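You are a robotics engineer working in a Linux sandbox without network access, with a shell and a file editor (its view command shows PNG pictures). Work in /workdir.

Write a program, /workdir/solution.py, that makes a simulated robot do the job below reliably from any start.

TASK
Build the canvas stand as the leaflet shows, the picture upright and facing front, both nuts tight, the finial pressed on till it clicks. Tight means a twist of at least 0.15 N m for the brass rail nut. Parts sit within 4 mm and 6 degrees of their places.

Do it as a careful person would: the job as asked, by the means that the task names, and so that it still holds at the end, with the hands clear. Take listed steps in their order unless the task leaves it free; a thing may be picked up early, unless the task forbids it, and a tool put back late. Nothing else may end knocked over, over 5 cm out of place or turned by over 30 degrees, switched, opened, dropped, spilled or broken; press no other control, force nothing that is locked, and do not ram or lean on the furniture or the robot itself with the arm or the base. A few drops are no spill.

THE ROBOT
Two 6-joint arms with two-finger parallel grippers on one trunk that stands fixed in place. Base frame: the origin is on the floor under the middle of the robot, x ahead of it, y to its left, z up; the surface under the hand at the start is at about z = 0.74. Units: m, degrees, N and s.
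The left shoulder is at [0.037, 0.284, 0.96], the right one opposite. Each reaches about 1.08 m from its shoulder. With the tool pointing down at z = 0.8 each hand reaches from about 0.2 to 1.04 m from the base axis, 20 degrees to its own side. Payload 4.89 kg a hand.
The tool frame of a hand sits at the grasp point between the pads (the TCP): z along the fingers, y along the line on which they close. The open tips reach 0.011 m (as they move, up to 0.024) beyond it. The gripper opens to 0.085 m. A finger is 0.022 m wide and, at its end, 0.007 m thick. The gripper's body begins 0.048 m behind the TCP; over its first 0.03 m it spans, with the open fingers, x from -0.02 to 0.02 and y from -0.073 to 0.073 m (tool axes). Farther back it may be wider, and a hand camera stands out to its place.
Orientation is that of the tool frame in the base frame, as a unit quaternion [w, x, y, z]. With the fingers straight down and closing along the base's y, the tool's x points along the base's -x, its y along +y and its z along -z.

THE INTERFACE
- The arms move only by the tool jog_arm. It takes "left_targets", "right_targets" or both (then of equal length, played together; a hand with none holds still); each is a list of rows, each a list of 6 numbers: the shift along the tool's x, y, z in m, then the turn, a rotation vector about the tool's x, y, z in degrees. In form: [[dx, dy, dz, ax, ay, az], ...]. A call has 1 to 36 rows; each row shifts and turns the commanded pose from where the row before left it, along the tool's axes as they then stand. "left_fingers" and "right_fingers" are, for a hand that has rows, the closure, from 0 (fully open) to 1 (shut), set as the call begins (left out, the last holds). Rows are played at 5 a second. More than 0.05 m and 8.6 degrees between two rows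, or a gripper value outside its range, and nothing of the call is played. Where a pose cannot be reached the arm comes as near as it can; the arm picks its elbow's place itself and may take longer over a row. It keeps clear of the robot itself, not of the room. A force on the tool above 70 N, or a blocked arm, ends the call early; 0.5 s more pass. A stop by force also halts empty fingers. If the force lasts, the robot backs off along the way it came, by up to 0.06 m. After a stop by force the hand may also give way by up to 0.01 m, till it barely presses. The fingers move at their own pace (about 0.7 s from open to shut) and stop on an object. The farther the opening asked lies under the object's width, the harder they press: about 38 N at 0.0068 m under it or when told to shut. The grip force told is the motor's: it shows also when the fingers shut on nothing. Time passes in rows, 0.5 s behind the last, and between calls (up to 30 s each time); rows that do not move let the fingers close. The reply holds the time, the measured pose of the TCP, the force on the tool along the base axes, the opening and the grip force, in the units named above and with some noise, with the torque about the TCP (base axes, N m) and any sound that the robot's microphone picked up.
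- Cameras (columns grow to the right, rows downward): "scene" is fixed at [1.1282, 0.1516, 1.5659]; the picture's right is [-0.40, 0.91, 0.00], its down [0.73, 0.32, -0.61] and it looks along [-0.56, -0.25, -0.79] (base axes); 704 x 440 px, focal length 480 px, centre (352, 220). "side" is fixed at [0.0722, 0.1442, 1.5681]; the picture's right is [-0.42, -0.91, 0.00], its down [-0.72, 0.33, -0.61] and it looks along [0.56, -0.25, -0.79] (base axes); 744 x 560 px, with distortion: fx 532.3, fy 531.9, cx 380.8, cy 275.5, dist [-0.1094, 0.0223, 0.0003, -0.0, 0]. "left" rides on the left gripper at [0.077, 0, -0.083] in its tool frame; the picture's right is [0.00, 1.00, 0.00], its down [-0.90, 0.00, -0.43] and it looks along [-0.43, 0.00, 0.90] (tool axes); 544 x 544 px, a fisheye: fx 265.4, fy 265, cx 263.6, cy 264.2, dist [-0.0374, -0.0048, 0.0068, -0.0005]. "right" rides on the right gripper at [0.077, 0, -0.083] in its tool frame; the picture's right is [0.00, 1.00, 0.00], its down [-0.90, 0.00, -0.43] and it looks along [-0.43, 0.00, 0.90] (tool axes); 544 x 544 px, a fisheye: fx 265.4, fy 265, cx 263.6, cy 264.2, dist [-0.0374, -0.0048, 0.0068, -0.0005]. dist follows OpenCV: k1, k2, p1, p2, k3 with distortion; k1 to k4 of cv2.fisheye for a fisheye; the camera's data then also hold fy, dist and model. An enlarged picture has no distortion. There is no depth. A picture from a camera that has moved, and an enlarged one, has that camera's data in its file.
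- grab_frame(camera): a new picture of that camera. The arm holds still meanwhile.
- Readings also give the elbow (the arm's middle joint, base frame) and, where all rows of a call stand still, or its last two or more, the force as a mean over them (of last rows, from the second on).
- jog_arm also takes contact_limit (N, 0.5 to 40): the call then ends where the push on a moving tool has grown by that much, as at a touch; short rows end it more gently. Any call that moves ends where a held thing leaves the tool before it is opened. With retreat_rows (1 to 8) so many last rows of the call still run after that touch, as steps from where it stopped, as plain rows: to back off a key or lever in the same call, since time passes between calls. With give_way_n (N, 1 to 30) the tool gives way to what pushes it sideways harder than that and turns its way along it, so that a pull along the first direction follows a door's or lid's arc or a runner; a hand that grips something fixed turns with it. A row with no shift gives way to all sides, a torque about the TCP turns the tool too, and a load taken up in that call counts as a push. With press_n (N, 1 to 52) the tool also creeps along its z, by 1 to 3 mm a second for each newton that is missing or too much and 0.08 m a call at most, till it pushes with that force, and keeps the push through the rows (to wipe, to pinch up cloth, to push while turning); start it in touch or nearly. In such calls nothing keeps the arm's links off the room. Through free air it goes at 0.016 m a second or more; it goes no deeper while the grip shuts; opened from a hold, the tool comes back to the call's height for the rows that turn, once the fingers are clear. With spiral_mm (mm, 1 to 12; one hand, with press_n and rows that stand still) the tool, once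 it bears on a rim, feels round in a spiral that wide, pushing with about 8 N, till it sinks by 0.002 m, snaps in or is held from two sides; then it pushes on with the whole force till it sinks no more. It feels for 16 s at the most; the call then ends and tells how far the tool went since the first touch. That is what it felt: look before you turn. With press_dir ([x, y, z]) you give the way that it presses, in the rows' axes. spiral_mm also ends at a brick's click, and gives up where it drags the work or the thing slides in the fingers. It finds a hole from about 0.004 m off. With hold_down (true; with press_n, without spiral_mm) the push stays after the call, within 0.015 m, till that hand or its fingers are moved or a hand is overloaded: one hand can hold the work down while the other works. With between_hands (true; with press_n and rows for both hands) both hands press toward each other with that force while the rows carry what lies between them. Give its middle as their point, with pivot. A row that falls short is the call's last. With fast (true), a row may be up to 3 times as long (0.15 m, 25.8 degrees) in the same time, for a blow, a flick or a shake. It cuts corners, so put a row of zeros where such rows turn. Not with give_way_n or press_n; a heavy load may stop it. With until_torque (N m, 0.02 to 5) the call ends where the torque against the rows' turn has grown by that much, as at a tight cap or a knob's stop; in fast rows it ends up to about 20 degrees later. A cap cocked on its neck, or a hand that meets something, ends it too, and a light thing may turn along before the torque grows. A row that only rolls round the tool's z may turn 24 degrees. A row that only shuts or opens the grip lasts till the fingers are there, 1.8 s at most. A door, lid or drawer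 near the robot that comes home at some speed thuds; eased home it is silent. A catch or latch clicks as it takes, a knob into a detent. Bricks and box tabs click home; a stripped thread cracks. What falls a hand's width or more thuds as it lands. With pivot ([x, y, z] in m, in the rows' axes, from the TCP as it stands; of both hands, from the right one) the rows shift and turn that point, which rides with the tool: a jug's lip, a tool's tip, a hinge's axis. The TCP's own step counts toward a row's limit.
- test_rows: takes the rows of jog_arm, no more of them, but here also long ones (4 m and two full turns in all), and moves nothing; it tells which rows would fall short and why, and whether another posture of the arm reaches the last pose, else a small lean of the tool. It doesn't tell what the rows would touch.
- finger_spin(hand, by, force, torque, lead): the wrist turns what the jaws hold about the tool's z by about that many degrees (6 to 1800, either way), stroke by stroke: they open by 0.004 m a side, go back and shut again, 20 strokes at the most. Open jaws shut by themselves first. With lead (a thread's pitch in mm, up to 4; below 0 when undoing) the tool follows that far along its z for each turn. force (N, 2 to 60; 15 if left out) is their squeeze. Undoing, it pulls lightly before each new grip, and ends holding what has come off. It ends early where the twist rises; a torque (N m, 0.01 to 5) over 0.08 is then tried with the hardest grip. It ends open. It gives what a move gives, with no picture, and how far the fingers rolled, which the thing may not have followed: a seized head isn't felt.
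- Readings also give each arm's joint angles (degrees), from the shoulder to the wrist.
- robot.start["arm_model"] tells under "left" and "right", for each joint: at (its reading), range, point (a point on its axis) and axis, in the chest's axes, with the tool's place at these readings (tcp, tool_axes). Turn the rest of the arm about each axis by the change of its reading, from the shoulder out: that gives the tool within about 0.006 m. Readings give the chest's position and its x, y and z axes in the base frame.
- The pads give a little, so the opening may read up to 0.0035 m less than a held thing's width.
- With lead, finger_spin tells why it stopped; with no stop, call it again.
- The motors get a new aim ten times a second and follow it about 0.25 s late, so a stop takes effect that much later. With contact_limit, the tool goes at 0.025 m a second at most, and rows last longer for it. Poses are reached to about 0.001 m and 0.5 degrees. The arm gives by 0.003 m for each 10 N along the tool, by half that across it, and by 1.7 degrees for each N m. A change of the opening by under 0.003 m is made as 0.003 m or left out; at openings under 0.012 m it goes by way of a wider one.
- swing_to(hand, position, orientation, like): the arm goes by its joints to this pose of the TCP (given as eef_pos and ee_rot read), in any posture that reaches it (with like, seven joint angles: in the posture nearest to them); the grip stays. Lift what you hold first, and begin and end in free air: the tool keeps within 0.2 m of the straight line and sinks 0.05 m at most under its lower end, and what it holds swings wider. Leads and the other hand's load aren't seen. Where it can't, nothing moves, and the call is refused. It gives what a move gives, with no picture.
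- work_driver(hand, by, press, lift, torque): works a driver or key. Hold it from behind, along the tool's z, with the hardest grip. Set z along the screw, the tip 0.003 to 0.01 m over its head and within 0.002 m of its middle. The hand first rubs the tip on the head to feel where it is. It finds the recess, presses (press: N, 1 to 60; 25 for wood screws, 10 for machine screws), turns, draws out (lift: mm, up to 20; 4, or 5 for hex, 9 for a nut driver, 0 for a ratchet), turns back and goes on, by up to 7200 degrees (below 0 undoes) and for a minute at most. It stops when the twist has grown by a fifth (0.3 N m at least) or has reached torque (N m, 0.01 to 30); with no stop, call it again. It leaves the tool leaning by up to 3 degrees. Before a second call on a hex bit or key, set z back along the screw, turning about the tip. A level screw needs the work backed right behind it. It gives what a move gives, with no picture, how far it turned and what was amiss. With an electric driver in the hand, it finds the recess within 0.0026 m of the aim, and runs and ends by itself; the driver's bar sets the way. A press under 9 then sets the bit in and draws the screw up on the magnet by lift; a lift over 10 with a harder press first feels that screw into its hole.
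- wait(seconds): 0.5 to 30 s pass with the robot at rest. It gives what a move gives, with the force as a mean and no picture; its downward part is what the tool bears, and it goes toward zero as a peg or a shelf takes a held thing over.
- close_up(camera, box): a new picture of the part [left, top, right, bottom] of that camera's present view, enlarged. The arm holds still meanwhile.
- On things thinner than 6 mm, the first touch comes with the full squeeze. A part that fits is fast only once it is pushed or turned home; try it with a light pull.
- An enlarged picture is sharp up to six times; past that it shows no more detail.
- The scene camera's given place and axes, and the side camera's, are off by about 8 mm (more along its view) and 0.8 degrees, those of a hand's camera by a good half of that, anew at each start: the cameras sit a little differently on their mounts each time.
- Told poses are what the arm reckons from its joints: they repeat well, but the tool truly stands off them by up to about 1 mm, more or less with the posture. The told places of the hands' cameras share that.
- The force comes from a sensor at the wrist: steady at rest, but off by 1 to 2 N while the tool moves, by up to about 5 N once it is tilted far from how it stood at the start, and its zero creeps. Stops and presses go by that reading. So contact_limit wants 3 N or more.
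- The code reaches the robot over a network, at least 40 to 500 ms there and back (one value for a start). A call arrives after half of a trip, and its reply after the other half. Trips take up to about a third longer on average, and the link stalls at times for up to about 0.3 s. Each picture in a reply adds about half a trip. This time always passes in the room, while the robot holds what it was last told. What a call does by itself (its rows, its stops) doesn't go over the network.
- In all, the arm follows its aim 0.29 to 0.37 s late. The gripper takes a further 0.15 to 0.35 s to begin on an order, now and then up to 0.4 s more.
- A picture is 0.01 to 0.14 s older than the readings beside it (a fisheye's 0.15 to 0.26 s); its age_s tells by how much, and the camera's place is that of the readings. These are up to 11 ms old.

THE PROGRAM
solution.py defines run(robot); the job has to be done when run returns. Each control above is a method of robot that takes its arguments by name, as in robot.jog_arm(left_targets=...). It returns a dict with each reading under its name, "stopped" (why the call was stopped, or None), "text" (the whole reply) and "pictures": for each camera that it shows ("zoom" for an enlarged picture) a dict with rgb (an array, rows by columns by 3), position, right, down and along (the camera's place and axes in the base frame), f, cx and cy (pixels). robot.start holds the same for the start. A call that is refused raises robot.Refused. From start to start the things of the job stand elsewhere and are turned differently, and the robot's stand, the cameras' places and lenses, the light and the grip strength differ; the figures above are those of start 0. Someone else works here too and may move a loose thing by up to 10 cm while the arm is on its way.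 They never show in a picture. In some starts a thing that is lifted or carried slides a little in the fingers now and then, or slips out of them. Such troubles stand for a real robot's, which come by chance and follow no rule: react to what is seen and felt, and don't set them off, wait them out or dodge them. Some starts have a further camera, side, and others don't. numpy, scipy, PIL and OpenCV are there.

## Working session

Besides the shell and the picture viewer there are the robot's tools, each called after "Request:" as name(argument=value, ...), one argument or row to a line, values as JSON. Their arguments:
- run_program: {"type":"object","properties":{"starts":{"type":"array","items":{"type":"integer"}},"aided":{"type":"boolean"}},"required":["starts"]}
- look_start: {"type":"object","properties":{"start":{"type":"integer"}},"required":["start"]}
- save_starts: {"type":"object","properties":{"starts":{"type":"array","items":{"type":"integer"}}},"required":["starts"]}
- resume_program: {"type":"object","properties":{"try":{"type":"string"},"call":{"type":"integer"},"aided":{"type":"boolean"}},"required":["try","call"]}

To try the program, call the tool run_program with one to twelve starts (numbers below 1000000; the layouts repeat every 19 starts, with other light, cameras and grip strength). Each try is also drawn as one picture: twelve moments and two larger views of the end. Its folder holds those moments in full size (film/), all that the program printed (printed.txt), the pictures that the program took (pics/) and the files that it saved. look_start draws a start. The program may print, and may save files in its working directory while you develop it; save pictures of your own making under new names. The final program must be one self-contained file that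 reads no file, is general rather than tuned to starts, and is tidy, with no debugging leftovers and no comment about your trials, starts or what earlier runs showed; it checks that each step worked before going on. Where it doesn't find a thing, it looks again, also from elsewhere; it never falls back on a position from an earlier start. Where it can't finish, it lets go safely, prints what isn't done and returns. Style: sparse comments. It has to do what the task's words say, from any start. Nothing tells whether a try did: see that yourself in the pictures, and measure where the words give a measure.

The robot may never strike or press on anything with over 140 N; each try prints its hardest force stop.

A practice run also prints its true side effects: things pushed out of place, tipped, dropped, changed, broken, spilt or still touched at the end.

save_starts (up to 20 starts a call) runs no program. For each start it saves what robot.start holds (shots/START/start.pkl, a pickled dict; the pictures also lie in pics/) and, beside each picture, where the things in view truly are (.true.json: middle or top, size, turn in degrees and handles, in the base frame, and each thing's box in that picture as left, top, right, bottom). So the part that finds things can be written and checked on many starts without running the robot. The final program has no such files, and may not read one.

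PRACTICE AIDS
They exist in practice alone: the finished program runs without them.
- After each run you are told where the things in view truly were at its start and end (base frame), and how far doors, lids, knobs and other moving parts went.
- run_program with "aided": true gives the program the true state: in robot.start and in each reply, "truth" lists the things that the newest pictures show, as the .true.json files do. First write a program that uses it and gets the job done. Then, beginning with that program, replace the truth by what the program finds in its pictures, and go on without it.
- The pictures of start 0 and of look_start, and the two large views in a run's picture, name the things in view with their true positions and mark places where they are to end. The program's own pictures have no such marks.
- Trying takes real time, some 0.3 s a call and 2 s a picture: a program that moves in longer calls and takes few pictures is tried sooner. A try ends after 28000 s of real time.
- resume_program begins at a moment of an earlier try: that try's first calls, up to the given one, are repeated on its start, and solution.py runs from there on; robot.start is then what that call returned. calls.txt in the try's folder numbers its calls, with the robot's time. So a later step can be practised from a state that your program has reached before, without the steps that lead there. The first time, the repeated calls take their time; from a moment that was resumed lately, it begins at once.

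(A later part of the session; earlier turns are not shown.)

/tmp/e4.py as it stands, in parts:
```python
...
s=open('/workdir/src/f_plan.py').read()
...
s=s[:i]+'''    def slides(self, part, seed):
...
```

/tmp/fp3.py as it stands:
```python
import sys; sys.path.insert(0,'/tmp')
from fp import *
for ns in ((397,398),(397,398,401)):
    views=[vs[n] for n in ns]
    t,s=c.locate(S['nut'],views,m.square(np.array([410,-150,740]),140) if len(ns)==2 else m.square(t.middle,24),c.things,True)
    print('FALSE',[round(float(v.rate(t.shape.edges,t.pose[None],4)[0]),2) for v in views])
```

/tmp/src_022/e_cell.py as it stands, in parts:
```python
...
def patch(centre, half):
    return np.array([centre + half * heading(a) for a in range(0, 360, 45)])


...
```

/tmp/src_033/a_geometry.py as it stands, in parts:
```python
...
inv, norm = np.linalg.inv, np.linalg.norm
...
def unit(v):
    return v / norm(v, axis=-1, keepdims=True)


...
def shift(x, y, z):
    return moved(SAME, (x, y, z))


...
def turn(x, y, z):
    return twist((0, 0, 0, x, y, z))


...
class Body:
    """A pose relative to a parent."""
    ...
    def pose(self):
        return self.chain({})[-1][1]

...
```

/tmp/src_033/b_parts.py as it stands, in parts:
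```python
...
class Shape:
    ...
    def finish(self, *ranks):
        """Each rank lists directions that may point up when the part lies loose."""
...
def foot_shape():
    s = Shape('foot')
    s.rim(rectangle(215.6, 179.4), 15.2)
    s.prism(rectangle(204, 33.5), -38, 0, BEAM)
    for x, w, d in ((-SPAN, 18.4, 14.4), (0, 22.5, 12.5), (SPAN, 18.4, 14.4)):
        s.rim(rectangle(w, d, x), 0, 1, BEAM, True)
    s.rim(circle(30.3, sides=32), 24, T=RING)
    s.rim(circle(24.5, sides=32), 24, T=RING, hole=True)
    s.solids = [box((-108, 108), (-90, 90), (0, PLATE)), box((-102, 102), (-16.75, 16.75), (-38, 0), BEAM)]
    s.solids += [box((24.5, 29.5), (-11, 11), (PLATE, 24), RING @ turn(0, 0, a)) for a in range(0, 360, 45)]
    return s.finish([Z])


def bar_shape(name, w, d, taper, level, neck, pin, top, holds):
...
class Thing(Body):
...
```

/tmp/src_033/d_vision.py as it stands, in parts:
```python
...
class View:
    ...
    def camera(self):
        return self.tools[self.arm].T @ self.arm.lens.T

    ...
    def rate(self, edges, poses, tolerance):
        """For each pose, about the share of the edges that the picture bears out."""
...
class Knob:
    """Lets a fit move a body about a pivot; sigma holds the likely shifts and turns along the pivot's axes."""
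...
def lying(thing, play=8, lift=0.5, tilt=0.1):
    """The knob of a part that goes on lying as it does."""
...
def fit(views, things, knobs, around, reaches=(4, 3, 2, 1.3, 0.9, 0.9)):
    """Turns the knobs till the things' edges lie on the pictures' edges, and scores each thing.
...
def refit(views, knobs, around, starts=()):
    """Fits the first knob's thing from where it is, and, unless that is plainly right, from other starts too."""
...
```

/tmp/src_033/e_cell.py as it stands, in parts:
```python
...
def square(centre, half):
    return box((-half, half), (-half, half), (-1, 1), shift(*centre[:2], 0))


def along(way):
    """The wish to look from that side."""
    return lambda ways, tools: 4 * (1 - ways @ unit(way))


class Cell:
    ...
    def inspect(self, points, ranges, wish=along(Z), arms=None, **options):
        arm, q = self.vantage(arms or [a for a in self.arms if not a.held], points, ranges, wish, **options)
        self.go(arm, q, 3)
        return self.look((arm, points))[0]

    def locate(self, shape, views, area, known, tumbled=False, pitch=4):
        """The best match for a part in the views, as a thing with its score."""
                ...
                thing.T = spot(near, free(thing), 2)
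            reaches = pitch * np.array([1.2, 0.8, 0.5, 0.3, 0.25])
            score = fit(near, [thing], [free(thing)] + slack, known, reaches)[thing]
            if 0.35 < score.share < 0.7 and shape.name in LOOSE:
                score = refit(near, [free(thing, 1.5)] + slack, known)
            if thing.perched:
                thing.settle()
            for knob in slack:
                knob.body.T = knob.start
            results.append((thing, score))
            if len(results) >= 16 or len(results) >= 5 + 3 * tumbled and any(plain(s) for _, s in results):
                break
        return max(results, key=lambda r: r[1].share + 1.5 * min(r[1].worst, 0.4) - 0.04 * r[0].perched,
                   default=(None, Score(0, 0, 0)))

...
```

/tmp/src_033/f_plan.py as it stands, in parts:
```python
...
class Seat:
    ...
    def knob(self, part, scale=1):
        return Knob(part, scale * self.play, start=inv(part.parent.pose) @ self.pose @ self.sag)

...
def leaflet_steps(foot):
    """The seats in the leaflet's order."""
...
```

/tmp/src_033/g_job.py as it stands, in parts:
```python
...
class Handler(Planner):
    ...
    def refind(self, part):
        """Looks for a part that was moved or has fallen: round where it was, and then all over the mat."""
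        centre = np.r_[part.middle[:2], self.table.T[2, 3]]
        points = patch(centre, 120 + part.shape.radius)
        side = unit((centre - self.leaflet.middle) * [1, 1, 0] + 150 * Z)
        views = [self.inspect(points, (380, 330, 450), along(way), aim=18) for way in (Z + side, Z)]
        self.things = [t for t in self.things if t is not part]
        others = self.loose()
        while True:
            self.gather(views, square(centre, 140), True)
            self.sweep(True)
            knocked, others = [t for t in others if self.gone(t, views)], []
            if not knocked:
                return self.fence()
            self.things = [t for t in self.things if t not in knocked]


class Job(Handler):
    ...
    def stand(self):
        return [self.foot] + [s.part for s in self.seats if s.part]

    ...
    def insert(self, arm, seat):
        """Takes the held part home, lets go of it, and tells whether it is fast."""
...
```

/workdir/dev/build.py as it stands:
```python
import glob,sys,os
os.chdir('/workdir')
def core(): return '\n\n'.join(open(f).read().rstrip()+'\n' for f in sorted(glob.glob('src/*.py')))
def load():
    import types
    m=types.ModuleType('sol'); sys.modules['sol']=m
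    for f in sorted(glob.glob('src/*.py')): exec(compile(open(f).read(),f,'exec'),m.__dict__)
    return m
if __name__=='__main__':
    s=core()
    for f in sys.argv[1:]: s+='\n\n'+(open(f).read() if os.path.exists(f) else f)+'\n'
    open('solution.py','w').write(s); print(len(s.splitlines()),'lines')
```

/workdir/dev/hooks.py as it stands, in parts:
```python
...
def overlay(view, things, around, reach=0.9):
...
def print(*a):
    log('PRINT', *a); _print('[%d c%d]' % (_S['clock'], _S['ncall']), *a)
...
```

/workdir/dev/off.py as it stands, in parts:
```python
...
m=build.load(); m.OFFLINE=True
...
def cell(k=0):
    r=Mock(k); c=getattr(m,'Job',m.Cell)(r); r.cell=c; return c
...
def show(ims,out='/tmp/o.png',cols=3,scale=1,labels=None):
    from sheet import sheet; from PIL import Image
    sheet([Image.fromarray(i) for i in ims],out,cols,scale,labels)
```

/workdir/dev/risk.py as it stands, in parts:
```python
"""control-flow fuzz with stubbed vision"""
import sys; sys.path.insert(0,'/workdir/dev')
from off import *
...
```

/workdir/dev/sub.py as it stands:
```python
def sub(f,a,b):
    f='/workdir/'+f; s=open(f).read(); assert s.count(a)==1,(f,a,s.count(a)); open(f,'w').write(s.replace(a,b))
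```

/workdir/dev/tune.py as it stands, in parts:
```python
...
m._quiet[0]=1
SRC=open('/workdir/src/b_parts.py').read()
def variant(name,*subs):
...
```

View /tmp/m.png

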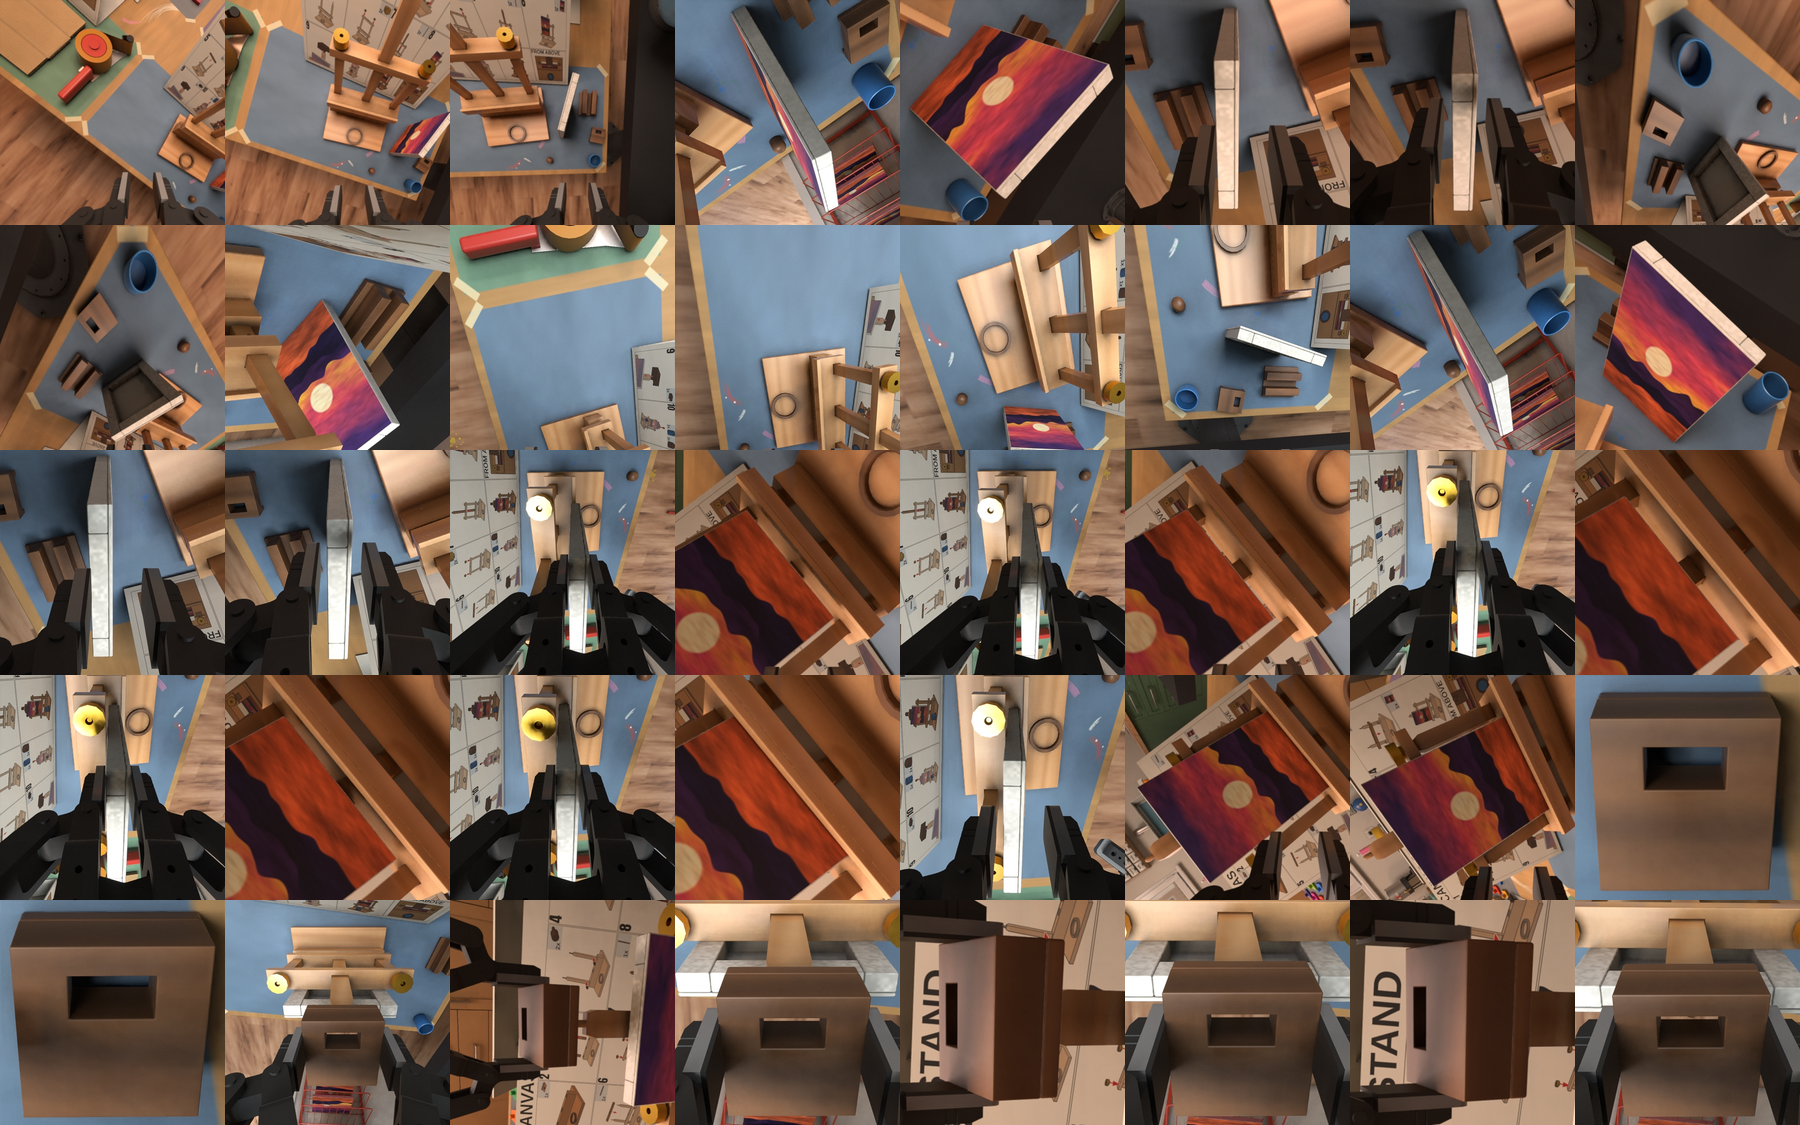

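```bash
cd /workdir && cat > /tmp/ed.py <<'E'
import sys; sys.path.insert(0,'/workdir/dev')
from sub import sub
sub('src/b_parts.py',"""    s.finish([Z])
    s.rests[0] = shift(0, 0, 8) @ s.rests[0]
""","""    s.finish([Z, Z])
    s.rests[0] = shift(0, 0, 8) @ s.rests[0]  # in its block
""")
sub('src/e_cell.py',"""                knob.body.T = knob.start
            results.append((thing, score))
""","""                knob.body.T = knob.start
            if tumbled and all(v.rate(shape.edges, thing.pose[None], pitch)[0] < 0.42 for v in near):
                score = score._replace(worst=0)  # it rests on the edges of known things
            results.append((thing, score))
""")
sub('src/g_job.py',"""        views = [self.inspect(points, (380, 330, 450), along(way), aim=18) for way in (Z + side, Z)]
""","""        views = [self.inspect(points, ranges, along(Z + side), aim=18)]
        first = unit(views[0].camera[:3, 3] - centre)
        views.append(self.inspect(points, ranges, lambda ways, _: 4 * (1 - ways @ Z + (ways @ first > 0.97)), aim=18))
""")
sub('src/g_job.py',"""        points = patch(centre, 120 + part.shape.radius)
""","""        points, ranges = patch(centre, 120 + part.shape.radius), (380, 330, 450)
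""")
E
python3 /tmp/ed.py | tail; diff -r /tmp/src_033 src; awk 'length>120' src/*.py; ls runs/033_start1053/pics/*.png | tail -88 | head -34 | xargs -n1 basename | tr '\n' ' '; python3 dev/mont.py 6 $(ls runs/033_start1053/pics/*.png | tail -88 | head -18) | tail -1; python3 /tmp/fp3.py 2>&1 | grep -E "FALSE|locate|Error" | tail
```

```text
diff -r /tmp/src_033/b_parts.py src/b_parts.py
269,270c269,270
<     s.finish([Z])
<     s.rests[0] = shift(0, 0, 8) @ s.rests[0]
---
>     s.finish([Z, Z])
>     s.rests[0] = shift(0, 0, 8) @ s.rests[0]  # in its block
diff -r /tmp/src_033/e_cell.py src/e_cell.py
163a164,165
>             if tumbled and all(v.rate(shape.edges, thing.pose[None], pitch)[0] < 0.42 for v in near):
>                 score = score._replace(worst=0)  # it rests on the edges of known things
diff -r /tmp/src_033/g_job.py src/g_job.py
141c141
<         points = patch(centre, 120 + part.shape.radius)
---
>         points, ranges = patch(centre, 120 + part.shape.radius), (380, 330, 450)
143c143,145
<         views = [self.inspect(points, (380, 330, 450), along(way), aim=18) for way in (Z + side, Z)]
---
>         views = [self.inspect(points, ranges, along(Z + side), aim=18)]
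>         first = unit(views[0].camera[:3, 3] - centre)
>         views.append(self.inspect(points, ranges, lambda ways, _: 4 * (1 - ways @ Z + (ways @ first > 0.97)), aim=18))
489_zoom.png 493_zoom.png 495_zoom.png 505_zoom.png 507_zoom.png 509_zoom.png 511_zoom.png 514_zoom.png 516_zoom.png 517_zoom.png 519_zoom.png 521_zoom.png 524_zoom.png 526_zoom.png 529_zoom.png 531_zoom.png 533_zoom.png 535_zoom.png 537_zoom.png 540_zoom.png 542_zoom.png 545_zoom.png 547_zoom.png 550_zoom.png 552_zoom.png 554_zoom.png 557_zoom.png 559_zoom.png 561_zoom.png 563_zoom.png 566_zoom.png 568_zoom.png 571_zoom.png 573_zoom.png    0.0 c6 locate nut [397, 398] (0.60 0.00 50) [ 419.8 -169.5  757.1] [-0.45, -0.39, 0.8] [ 0.8 -0.4  0.5] 6.4s
FALSE [0.38, 0.38]
   0.0 c6 locate nut [397, 398, 401] (0.55 0.00 44) [ 418.9 -193.2  753. ] [-0.39, -0.5, 0.78] [ 0.8 -0.5  0.4] 3.4s
FALSE [0.35, 0.34, 0.28]
```

View /tmp/m.png

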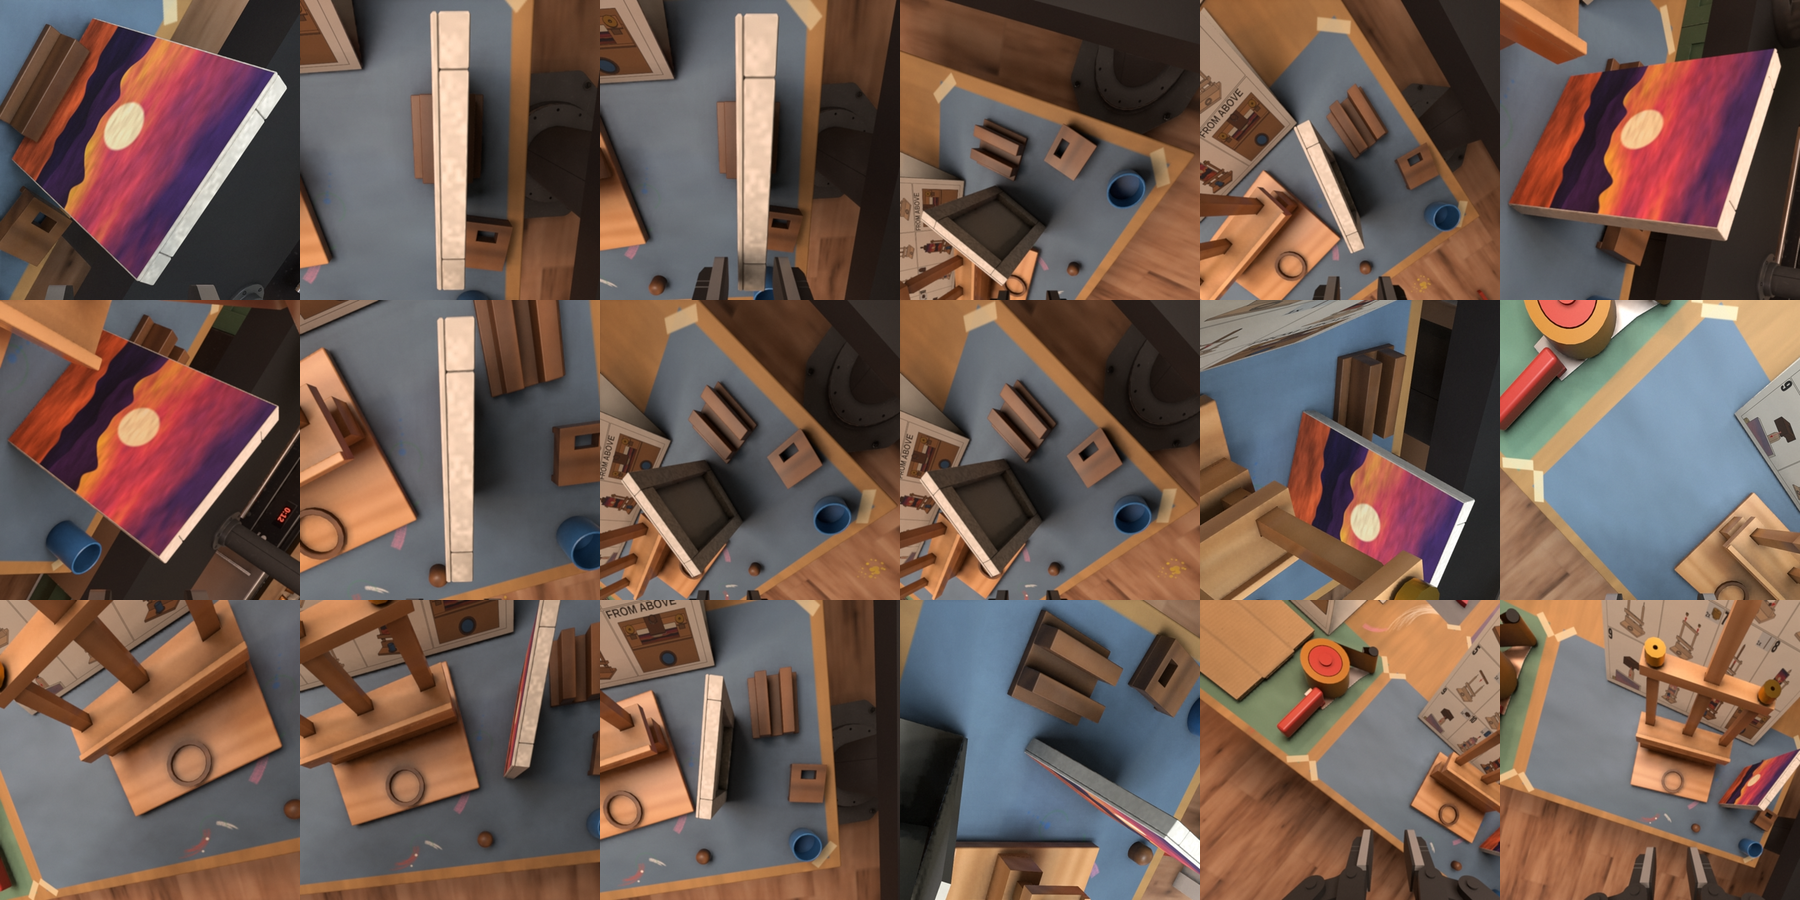

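```bash
cd /workdir && cat > /tmp/fc.py <<'E'
import sys,json; sys.path.insert(0,'/workdir/dev')
from off import *
from PIL import Image
c=cell(0); S=m.SHAPES
def put(n,x,y,yaw):
    s=S[n]; t=m.Thing(s,m.shift(x,y,0)@m.turn(0,0,yaw)@s.rests[0],c.table); c.things.append(t); return t
c.things=[]; c.foot=put('foot',580,-75,-173); c.leaflet=put('leaflet',600,-291,180)
for a in (('block',314,-128,87),('clamp',279,-12,169),('pot',294,81,0),('finial',464,80,0)): put(*a)
c.seats=m.leaflet_steps(c.foot)
for s in c.seats[:9]:
    t=m.Thing(s.shape,m.inv(c.foot.pose)@s.pose@s.sag,c.foot); s.part=t; t.seat=s; c.things.append(t)
c.slack=np.array([.5,.5,.5,.06,.06,.06])*2
a=c.arms[1]
def V(n):
    p=json.load(open(f'runs/033_start1053/pics/{n}_zoom.png'.replace('.png','.json'))); p['rgb']=np.array(Image.open(f'runs/033_start1053/pics/{n}_zoom.png').convert('RGB'))
    v=m.View(a,p,{x:m.Body(x.T) for x in c.arms},[]); v.id=n; return v
vs={n:V(n) for n in (505,507,509,511,514,516,517,519)}
m._quiet[0]+=1
for n,v in vs.items():
    k=m.Knob(v.tools[a],[4,4,4,.5,.5,.5])
    m.fit([v],c.stand()+[t for t in c.things if t.shape.name in('finial','clamp','pot','block')],[k],c.things,(10,8,6,4,3,2,1.3,1)); v.told=v.tools[a].T
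m._quiet[0]-=1
ims=[]
for ns in ((505,507),(505,507,509),(516,517),(516,517,519)):
    views=[vs[n] for n in ns]
    t,s=c.locate(S['canvas'],views,m.square(np.array([400,-80,740]),140) if len(ns)==2 else m.square(t.middle,24),c.things,True)
    print('RATE',[round(float(v.rate(t.shape.edges,t.pose[None],4)[0]),2) for v in views],t.perched)
    ims+=[m.overlay(views[-1],[t],c.things)]
    if len(ns)==3:
        for n in (511,514): T=t.T; print('SIGHT',m.refit([vs[n]],[m.lying(t,4)],c.things+[t])); t.T=T
show(ims,cols=4,scale=.6)
E
python3 /tmp/fc.py 2>&1 | grep -vE " refit " | tail -22 | cut -c1-220
```

```text
   0.0 c8 locate canvas [505, 507] (0.92 0.91 176) [399.7 -67.4 830. ] [0.29, 0.96, -0.01] [-0. -0.  1.] 12.3s
RATE [0.62, 0.44] True
   0.0 c8 locate canvas [505, 507, 509] (0.89 0.79 306) [398.8 -67.1 830. ] [-0.28, -0.96, 0.01] [ 0. -0.  1.] 4.6s
RATE [0.56, 0.43, 0.91] True
SIGHT Score(share=np.float64(0.6694214876033058), worst=np.float64(0.41400927922257436), count=np.int64(81))
SIGHT Score(share=np.float64(0.875), worst=np.float64(0.9082521379329453), count=np.int64(63))
   0.0 c8 locate canvas [516, 517] (0.92 0.87 227) [399.9 -67.5 830. ] [-0.28, -0.96, 0.0] [0. 0. 1.] 10.9s
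RATE [0.6, 0.61] True
   0.0 c8 locate canvas [516, 517, 519] (0.92 0.88 320) [400.2 -67.  830. ] [-0.28, -0.96, 0.0] [0. 0. 1.] 3.6s
RATE [0.57, 0.57, 0.63] True
SIGHT Score(share=np.float64(0.6776859504132231), worst=np.float64(0.4168551875258156), count=np.int64(82))
SIGHT Score(share=np.float64(0.875), worst=np.float64(0.9082407260620522), count=np.int64(63))
```

View /tmp/o.png

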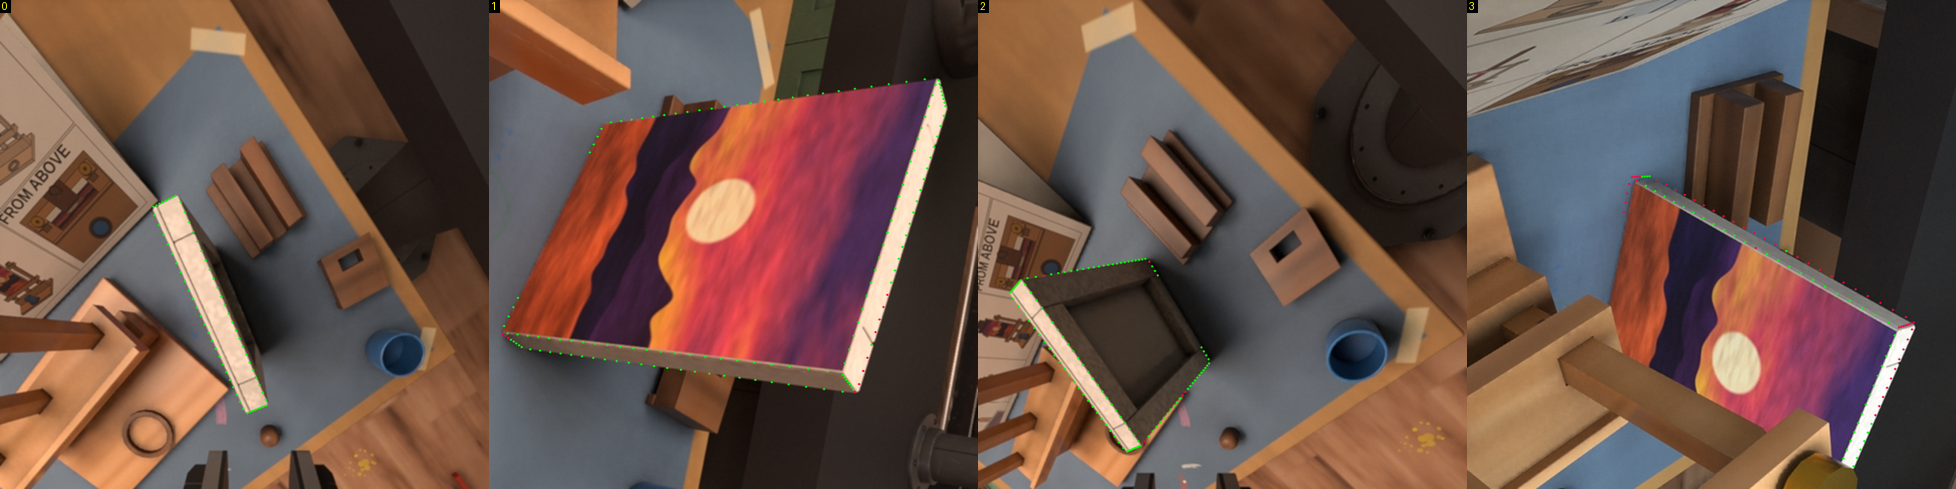

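```bash
cd /workdir && cat dev/fuzz.py | head -70; (timeout 400 python3 dev/fuzz.py 3 1 0.1 > /tmp/a.txt 2>&1 & timeout 400 python3 dev/fuzz.py 8 2 0.1 > /tmp/b.txt 2>&1; wait); tail -12 /tmp/a.txt | cut -c1-200; tail -12 /tmp/b.txt | cut -c1-200
```

```text
"""control-flow fuzz with stubbed vision"""
import sys; sys.path.insert(0,'/workdir/dev')
from off import *
import random, traceback, faulthandler; faulthandler.dump_traceback_later(int(os.environ.get("DUMP",9999)),exit=True)
k,seed,p=int(sys.argv[1]),int(sys.argv[2]),float(sys.argv[3]); rnd=random.Random(seed)
LF=open('/tmp/fuzz%d.log'%seed,'w'); m.log=lambda *a:print(*a,file=LF,flush=True)
class R(Mock):
    class Refused(Exception): pass
    def jog_arm(s,**kw):
        c=s.cell; s.r['stopped']=None; s.r['text']=''
        for a in c.arms:
            if a.name+'_targets' not in kw: continue
            rows=kw[a.name+'_targets']
            if 'contact_limit' in kw:
                if a.held and getattr(c,'cur',None):
                    seat=c.cur; T=a.T; n=0
                    for r in rows:
                        T2=T@m.twist(np.array(r)*np.repeat([1000,1],3)); P=(T2@a.held.T)[:3,3]
                        near=m.norm(P-seat.pose[:3,3])<20
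                        if near and (seat.pose[:3,3]-P)@seat.inward<-0.5 or (m.carry(T2@a.held.T,a.held.shape.corners)[:,2].min()<739): 
                            s.r['stopped']='touch'
                            if seat.shape.name=='finial' and near and rnd.random()>3*p: s.r['text']='heard: snap'
                            break
                        T=T2; n+=1
                    rows=rows[:n] or [[0]*6]
                if rnd.random()<p: rows=rows[:max(1,len(rows)//2)]; s.r['stopped']='touch'
            kw[a.name+'_targets']=rows
        Mock.jog_arm(s,**kw)
        for a in c.arms:
            if a.name+'_fingers' in kw:
                w=85.5*(1-kw[a.name+'_fingers']); closing=w<a.width-3
                grip=closing and sys._getframe().f_back and any(f.name=='grasp' for f in traceback.extract_stack()) and abs(a.width-w-15)<1.5 and rnd.random()>p
                s.r[a.name+'_gripper_width']=(w+7*grip)/1000; s.r[a.name+'_grasp_force']=30.*grip
            elif a.held and rnd.random()<p/5: s.r[a.name+'_gripper_width']=0.0
        return s.r
    def wait(s,**k): return s.r
    def finger_spin(s,hand,**k):
        s.r['stopped']='the twist at the wrist rose to the torque asked for' if rnd.random()<.35 else None; return s.r
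r=R(k); c=m.Job(r); r.cell=c; from_truth(c,k)
if not any(t.shape.name=='block' for t in c.things):
    cv=[t for t in c.things if t.shape.name=='canvas'][0]; c.things.append(m.Thing(m.SHAPES['block'],cv.T@m.shift(0,0,-8),c.table))
c.mat=m.box((-338,338),(-157,157),(-1,1),m.shift(c.foot.T[0,3],c.foot.T[1,3]+42,0)@m.turn(0,0,180))
c.clutter[0]=m.box((-230,300),(110,350),(0,270),c.things[1].T); c.fence(); c.slack=np.array([.5,.5,.5,.06,.06,.06])
home={id(t):(t.shape,t.T.copy()) for t in c.things}
class V:
    id=0
    def __init__(s,arm,tools): s.arm,s.tools,s.told=arm,tools,arm.T; s.camera=arm.lens.pose
    def visible(s,t,a): return [0]*rnd.choice([0,30,60])
    def prepare(s,k): pass
    def project(s,p): return np.array(p)
    def inside(s,p): return np.array([rnd.random()>.2])
def look(self,*targets):
    tools={a:m.Body(a.T) for a in self.arms}
    for a,pts in targets: a.window(pts)
    return [V(a,tools) for a,_ in targets]
m.Cell.look=look
def sc(): return m.Score(np.float64(.3),np.float64(.1),np.int64(10)) if rnd.random()<p else m.Score(np.float64(.8),np.float64(.8),np.int64(90))
def fit(views,things,knobs,around,*a):
    for kn in knobs: kn.value()
    return {t:sc() for t in things}
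def refit(views,knobs,around,starts=()):
    kn=knobs[0]; s=sc()
    if m.sure(s) and kn.body.parent is c.foot and rnd.random()>p: kn.body.T=kn.start
    return s
m.fit,m.refit=fit,refit; m.spot=lambda views,knob,span=3:knob.body.T; m.picture=lambda v,cv:(rnd.random()<.6,rnd.random()<.5 or True)
def locate(self,shape,views,area,known,tumbled=False,pitch=4):
    if shape.name in('foot','stand'): return m.Thing(shape,self.foot.T,self.table),sc()
    for sh,T in home.values():
        if sh is shape and not any(t.shape is shape and m.norm(t.middle-m.carry(self.table.T@T,shape.middle))<10 for t in known): return m.Thing(shape,T,self.table),sc()
    return None,m.Score(0,0,0)
   [483 c201] Setback: the part left the fingers
  done nut 11s
   [614 c263] Setback: the part left the fingers
  done mast 13s
   [670 c283] Setback: the canvas is not where it was
  done canvas 8s
   [778 c329] Setback: the part left the fingers
  done clamp 3s
  done pot 3s
   [868 c368] Setback: the part left the fingers
  done finial 5s
   [904 c383] The canvas stand is built.
   [726 c295] Setback: the part left the fingers
   [741 c304] Setback: the fingers did not get the mast
  done mast 16s
  done canvas 2s
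  done clamp 3s
   [859 c364] Setback: the fingers met something above the pot
  done pot 4s
   [939 c396] Setback: the fingers did not get the finial
   [984 c415] Setback: the fingers met something above the finial
   [1039 c434] Setback: the fingers met something above the finial
  done finial 25s
   [1138 c470] The canvas stand is built.
```

```bash
cd /workdir && python3 dev/build.py && rm -rf /tmp/src_034 && cp -r src /tmp/src_034 && cp solution.py /tmp/solution_034.py && grep -nE "open\(|pickle|truth|BLOB|imwrite" solution.py; awk 'length>120' solution.py
```

```text
2210 lines
```

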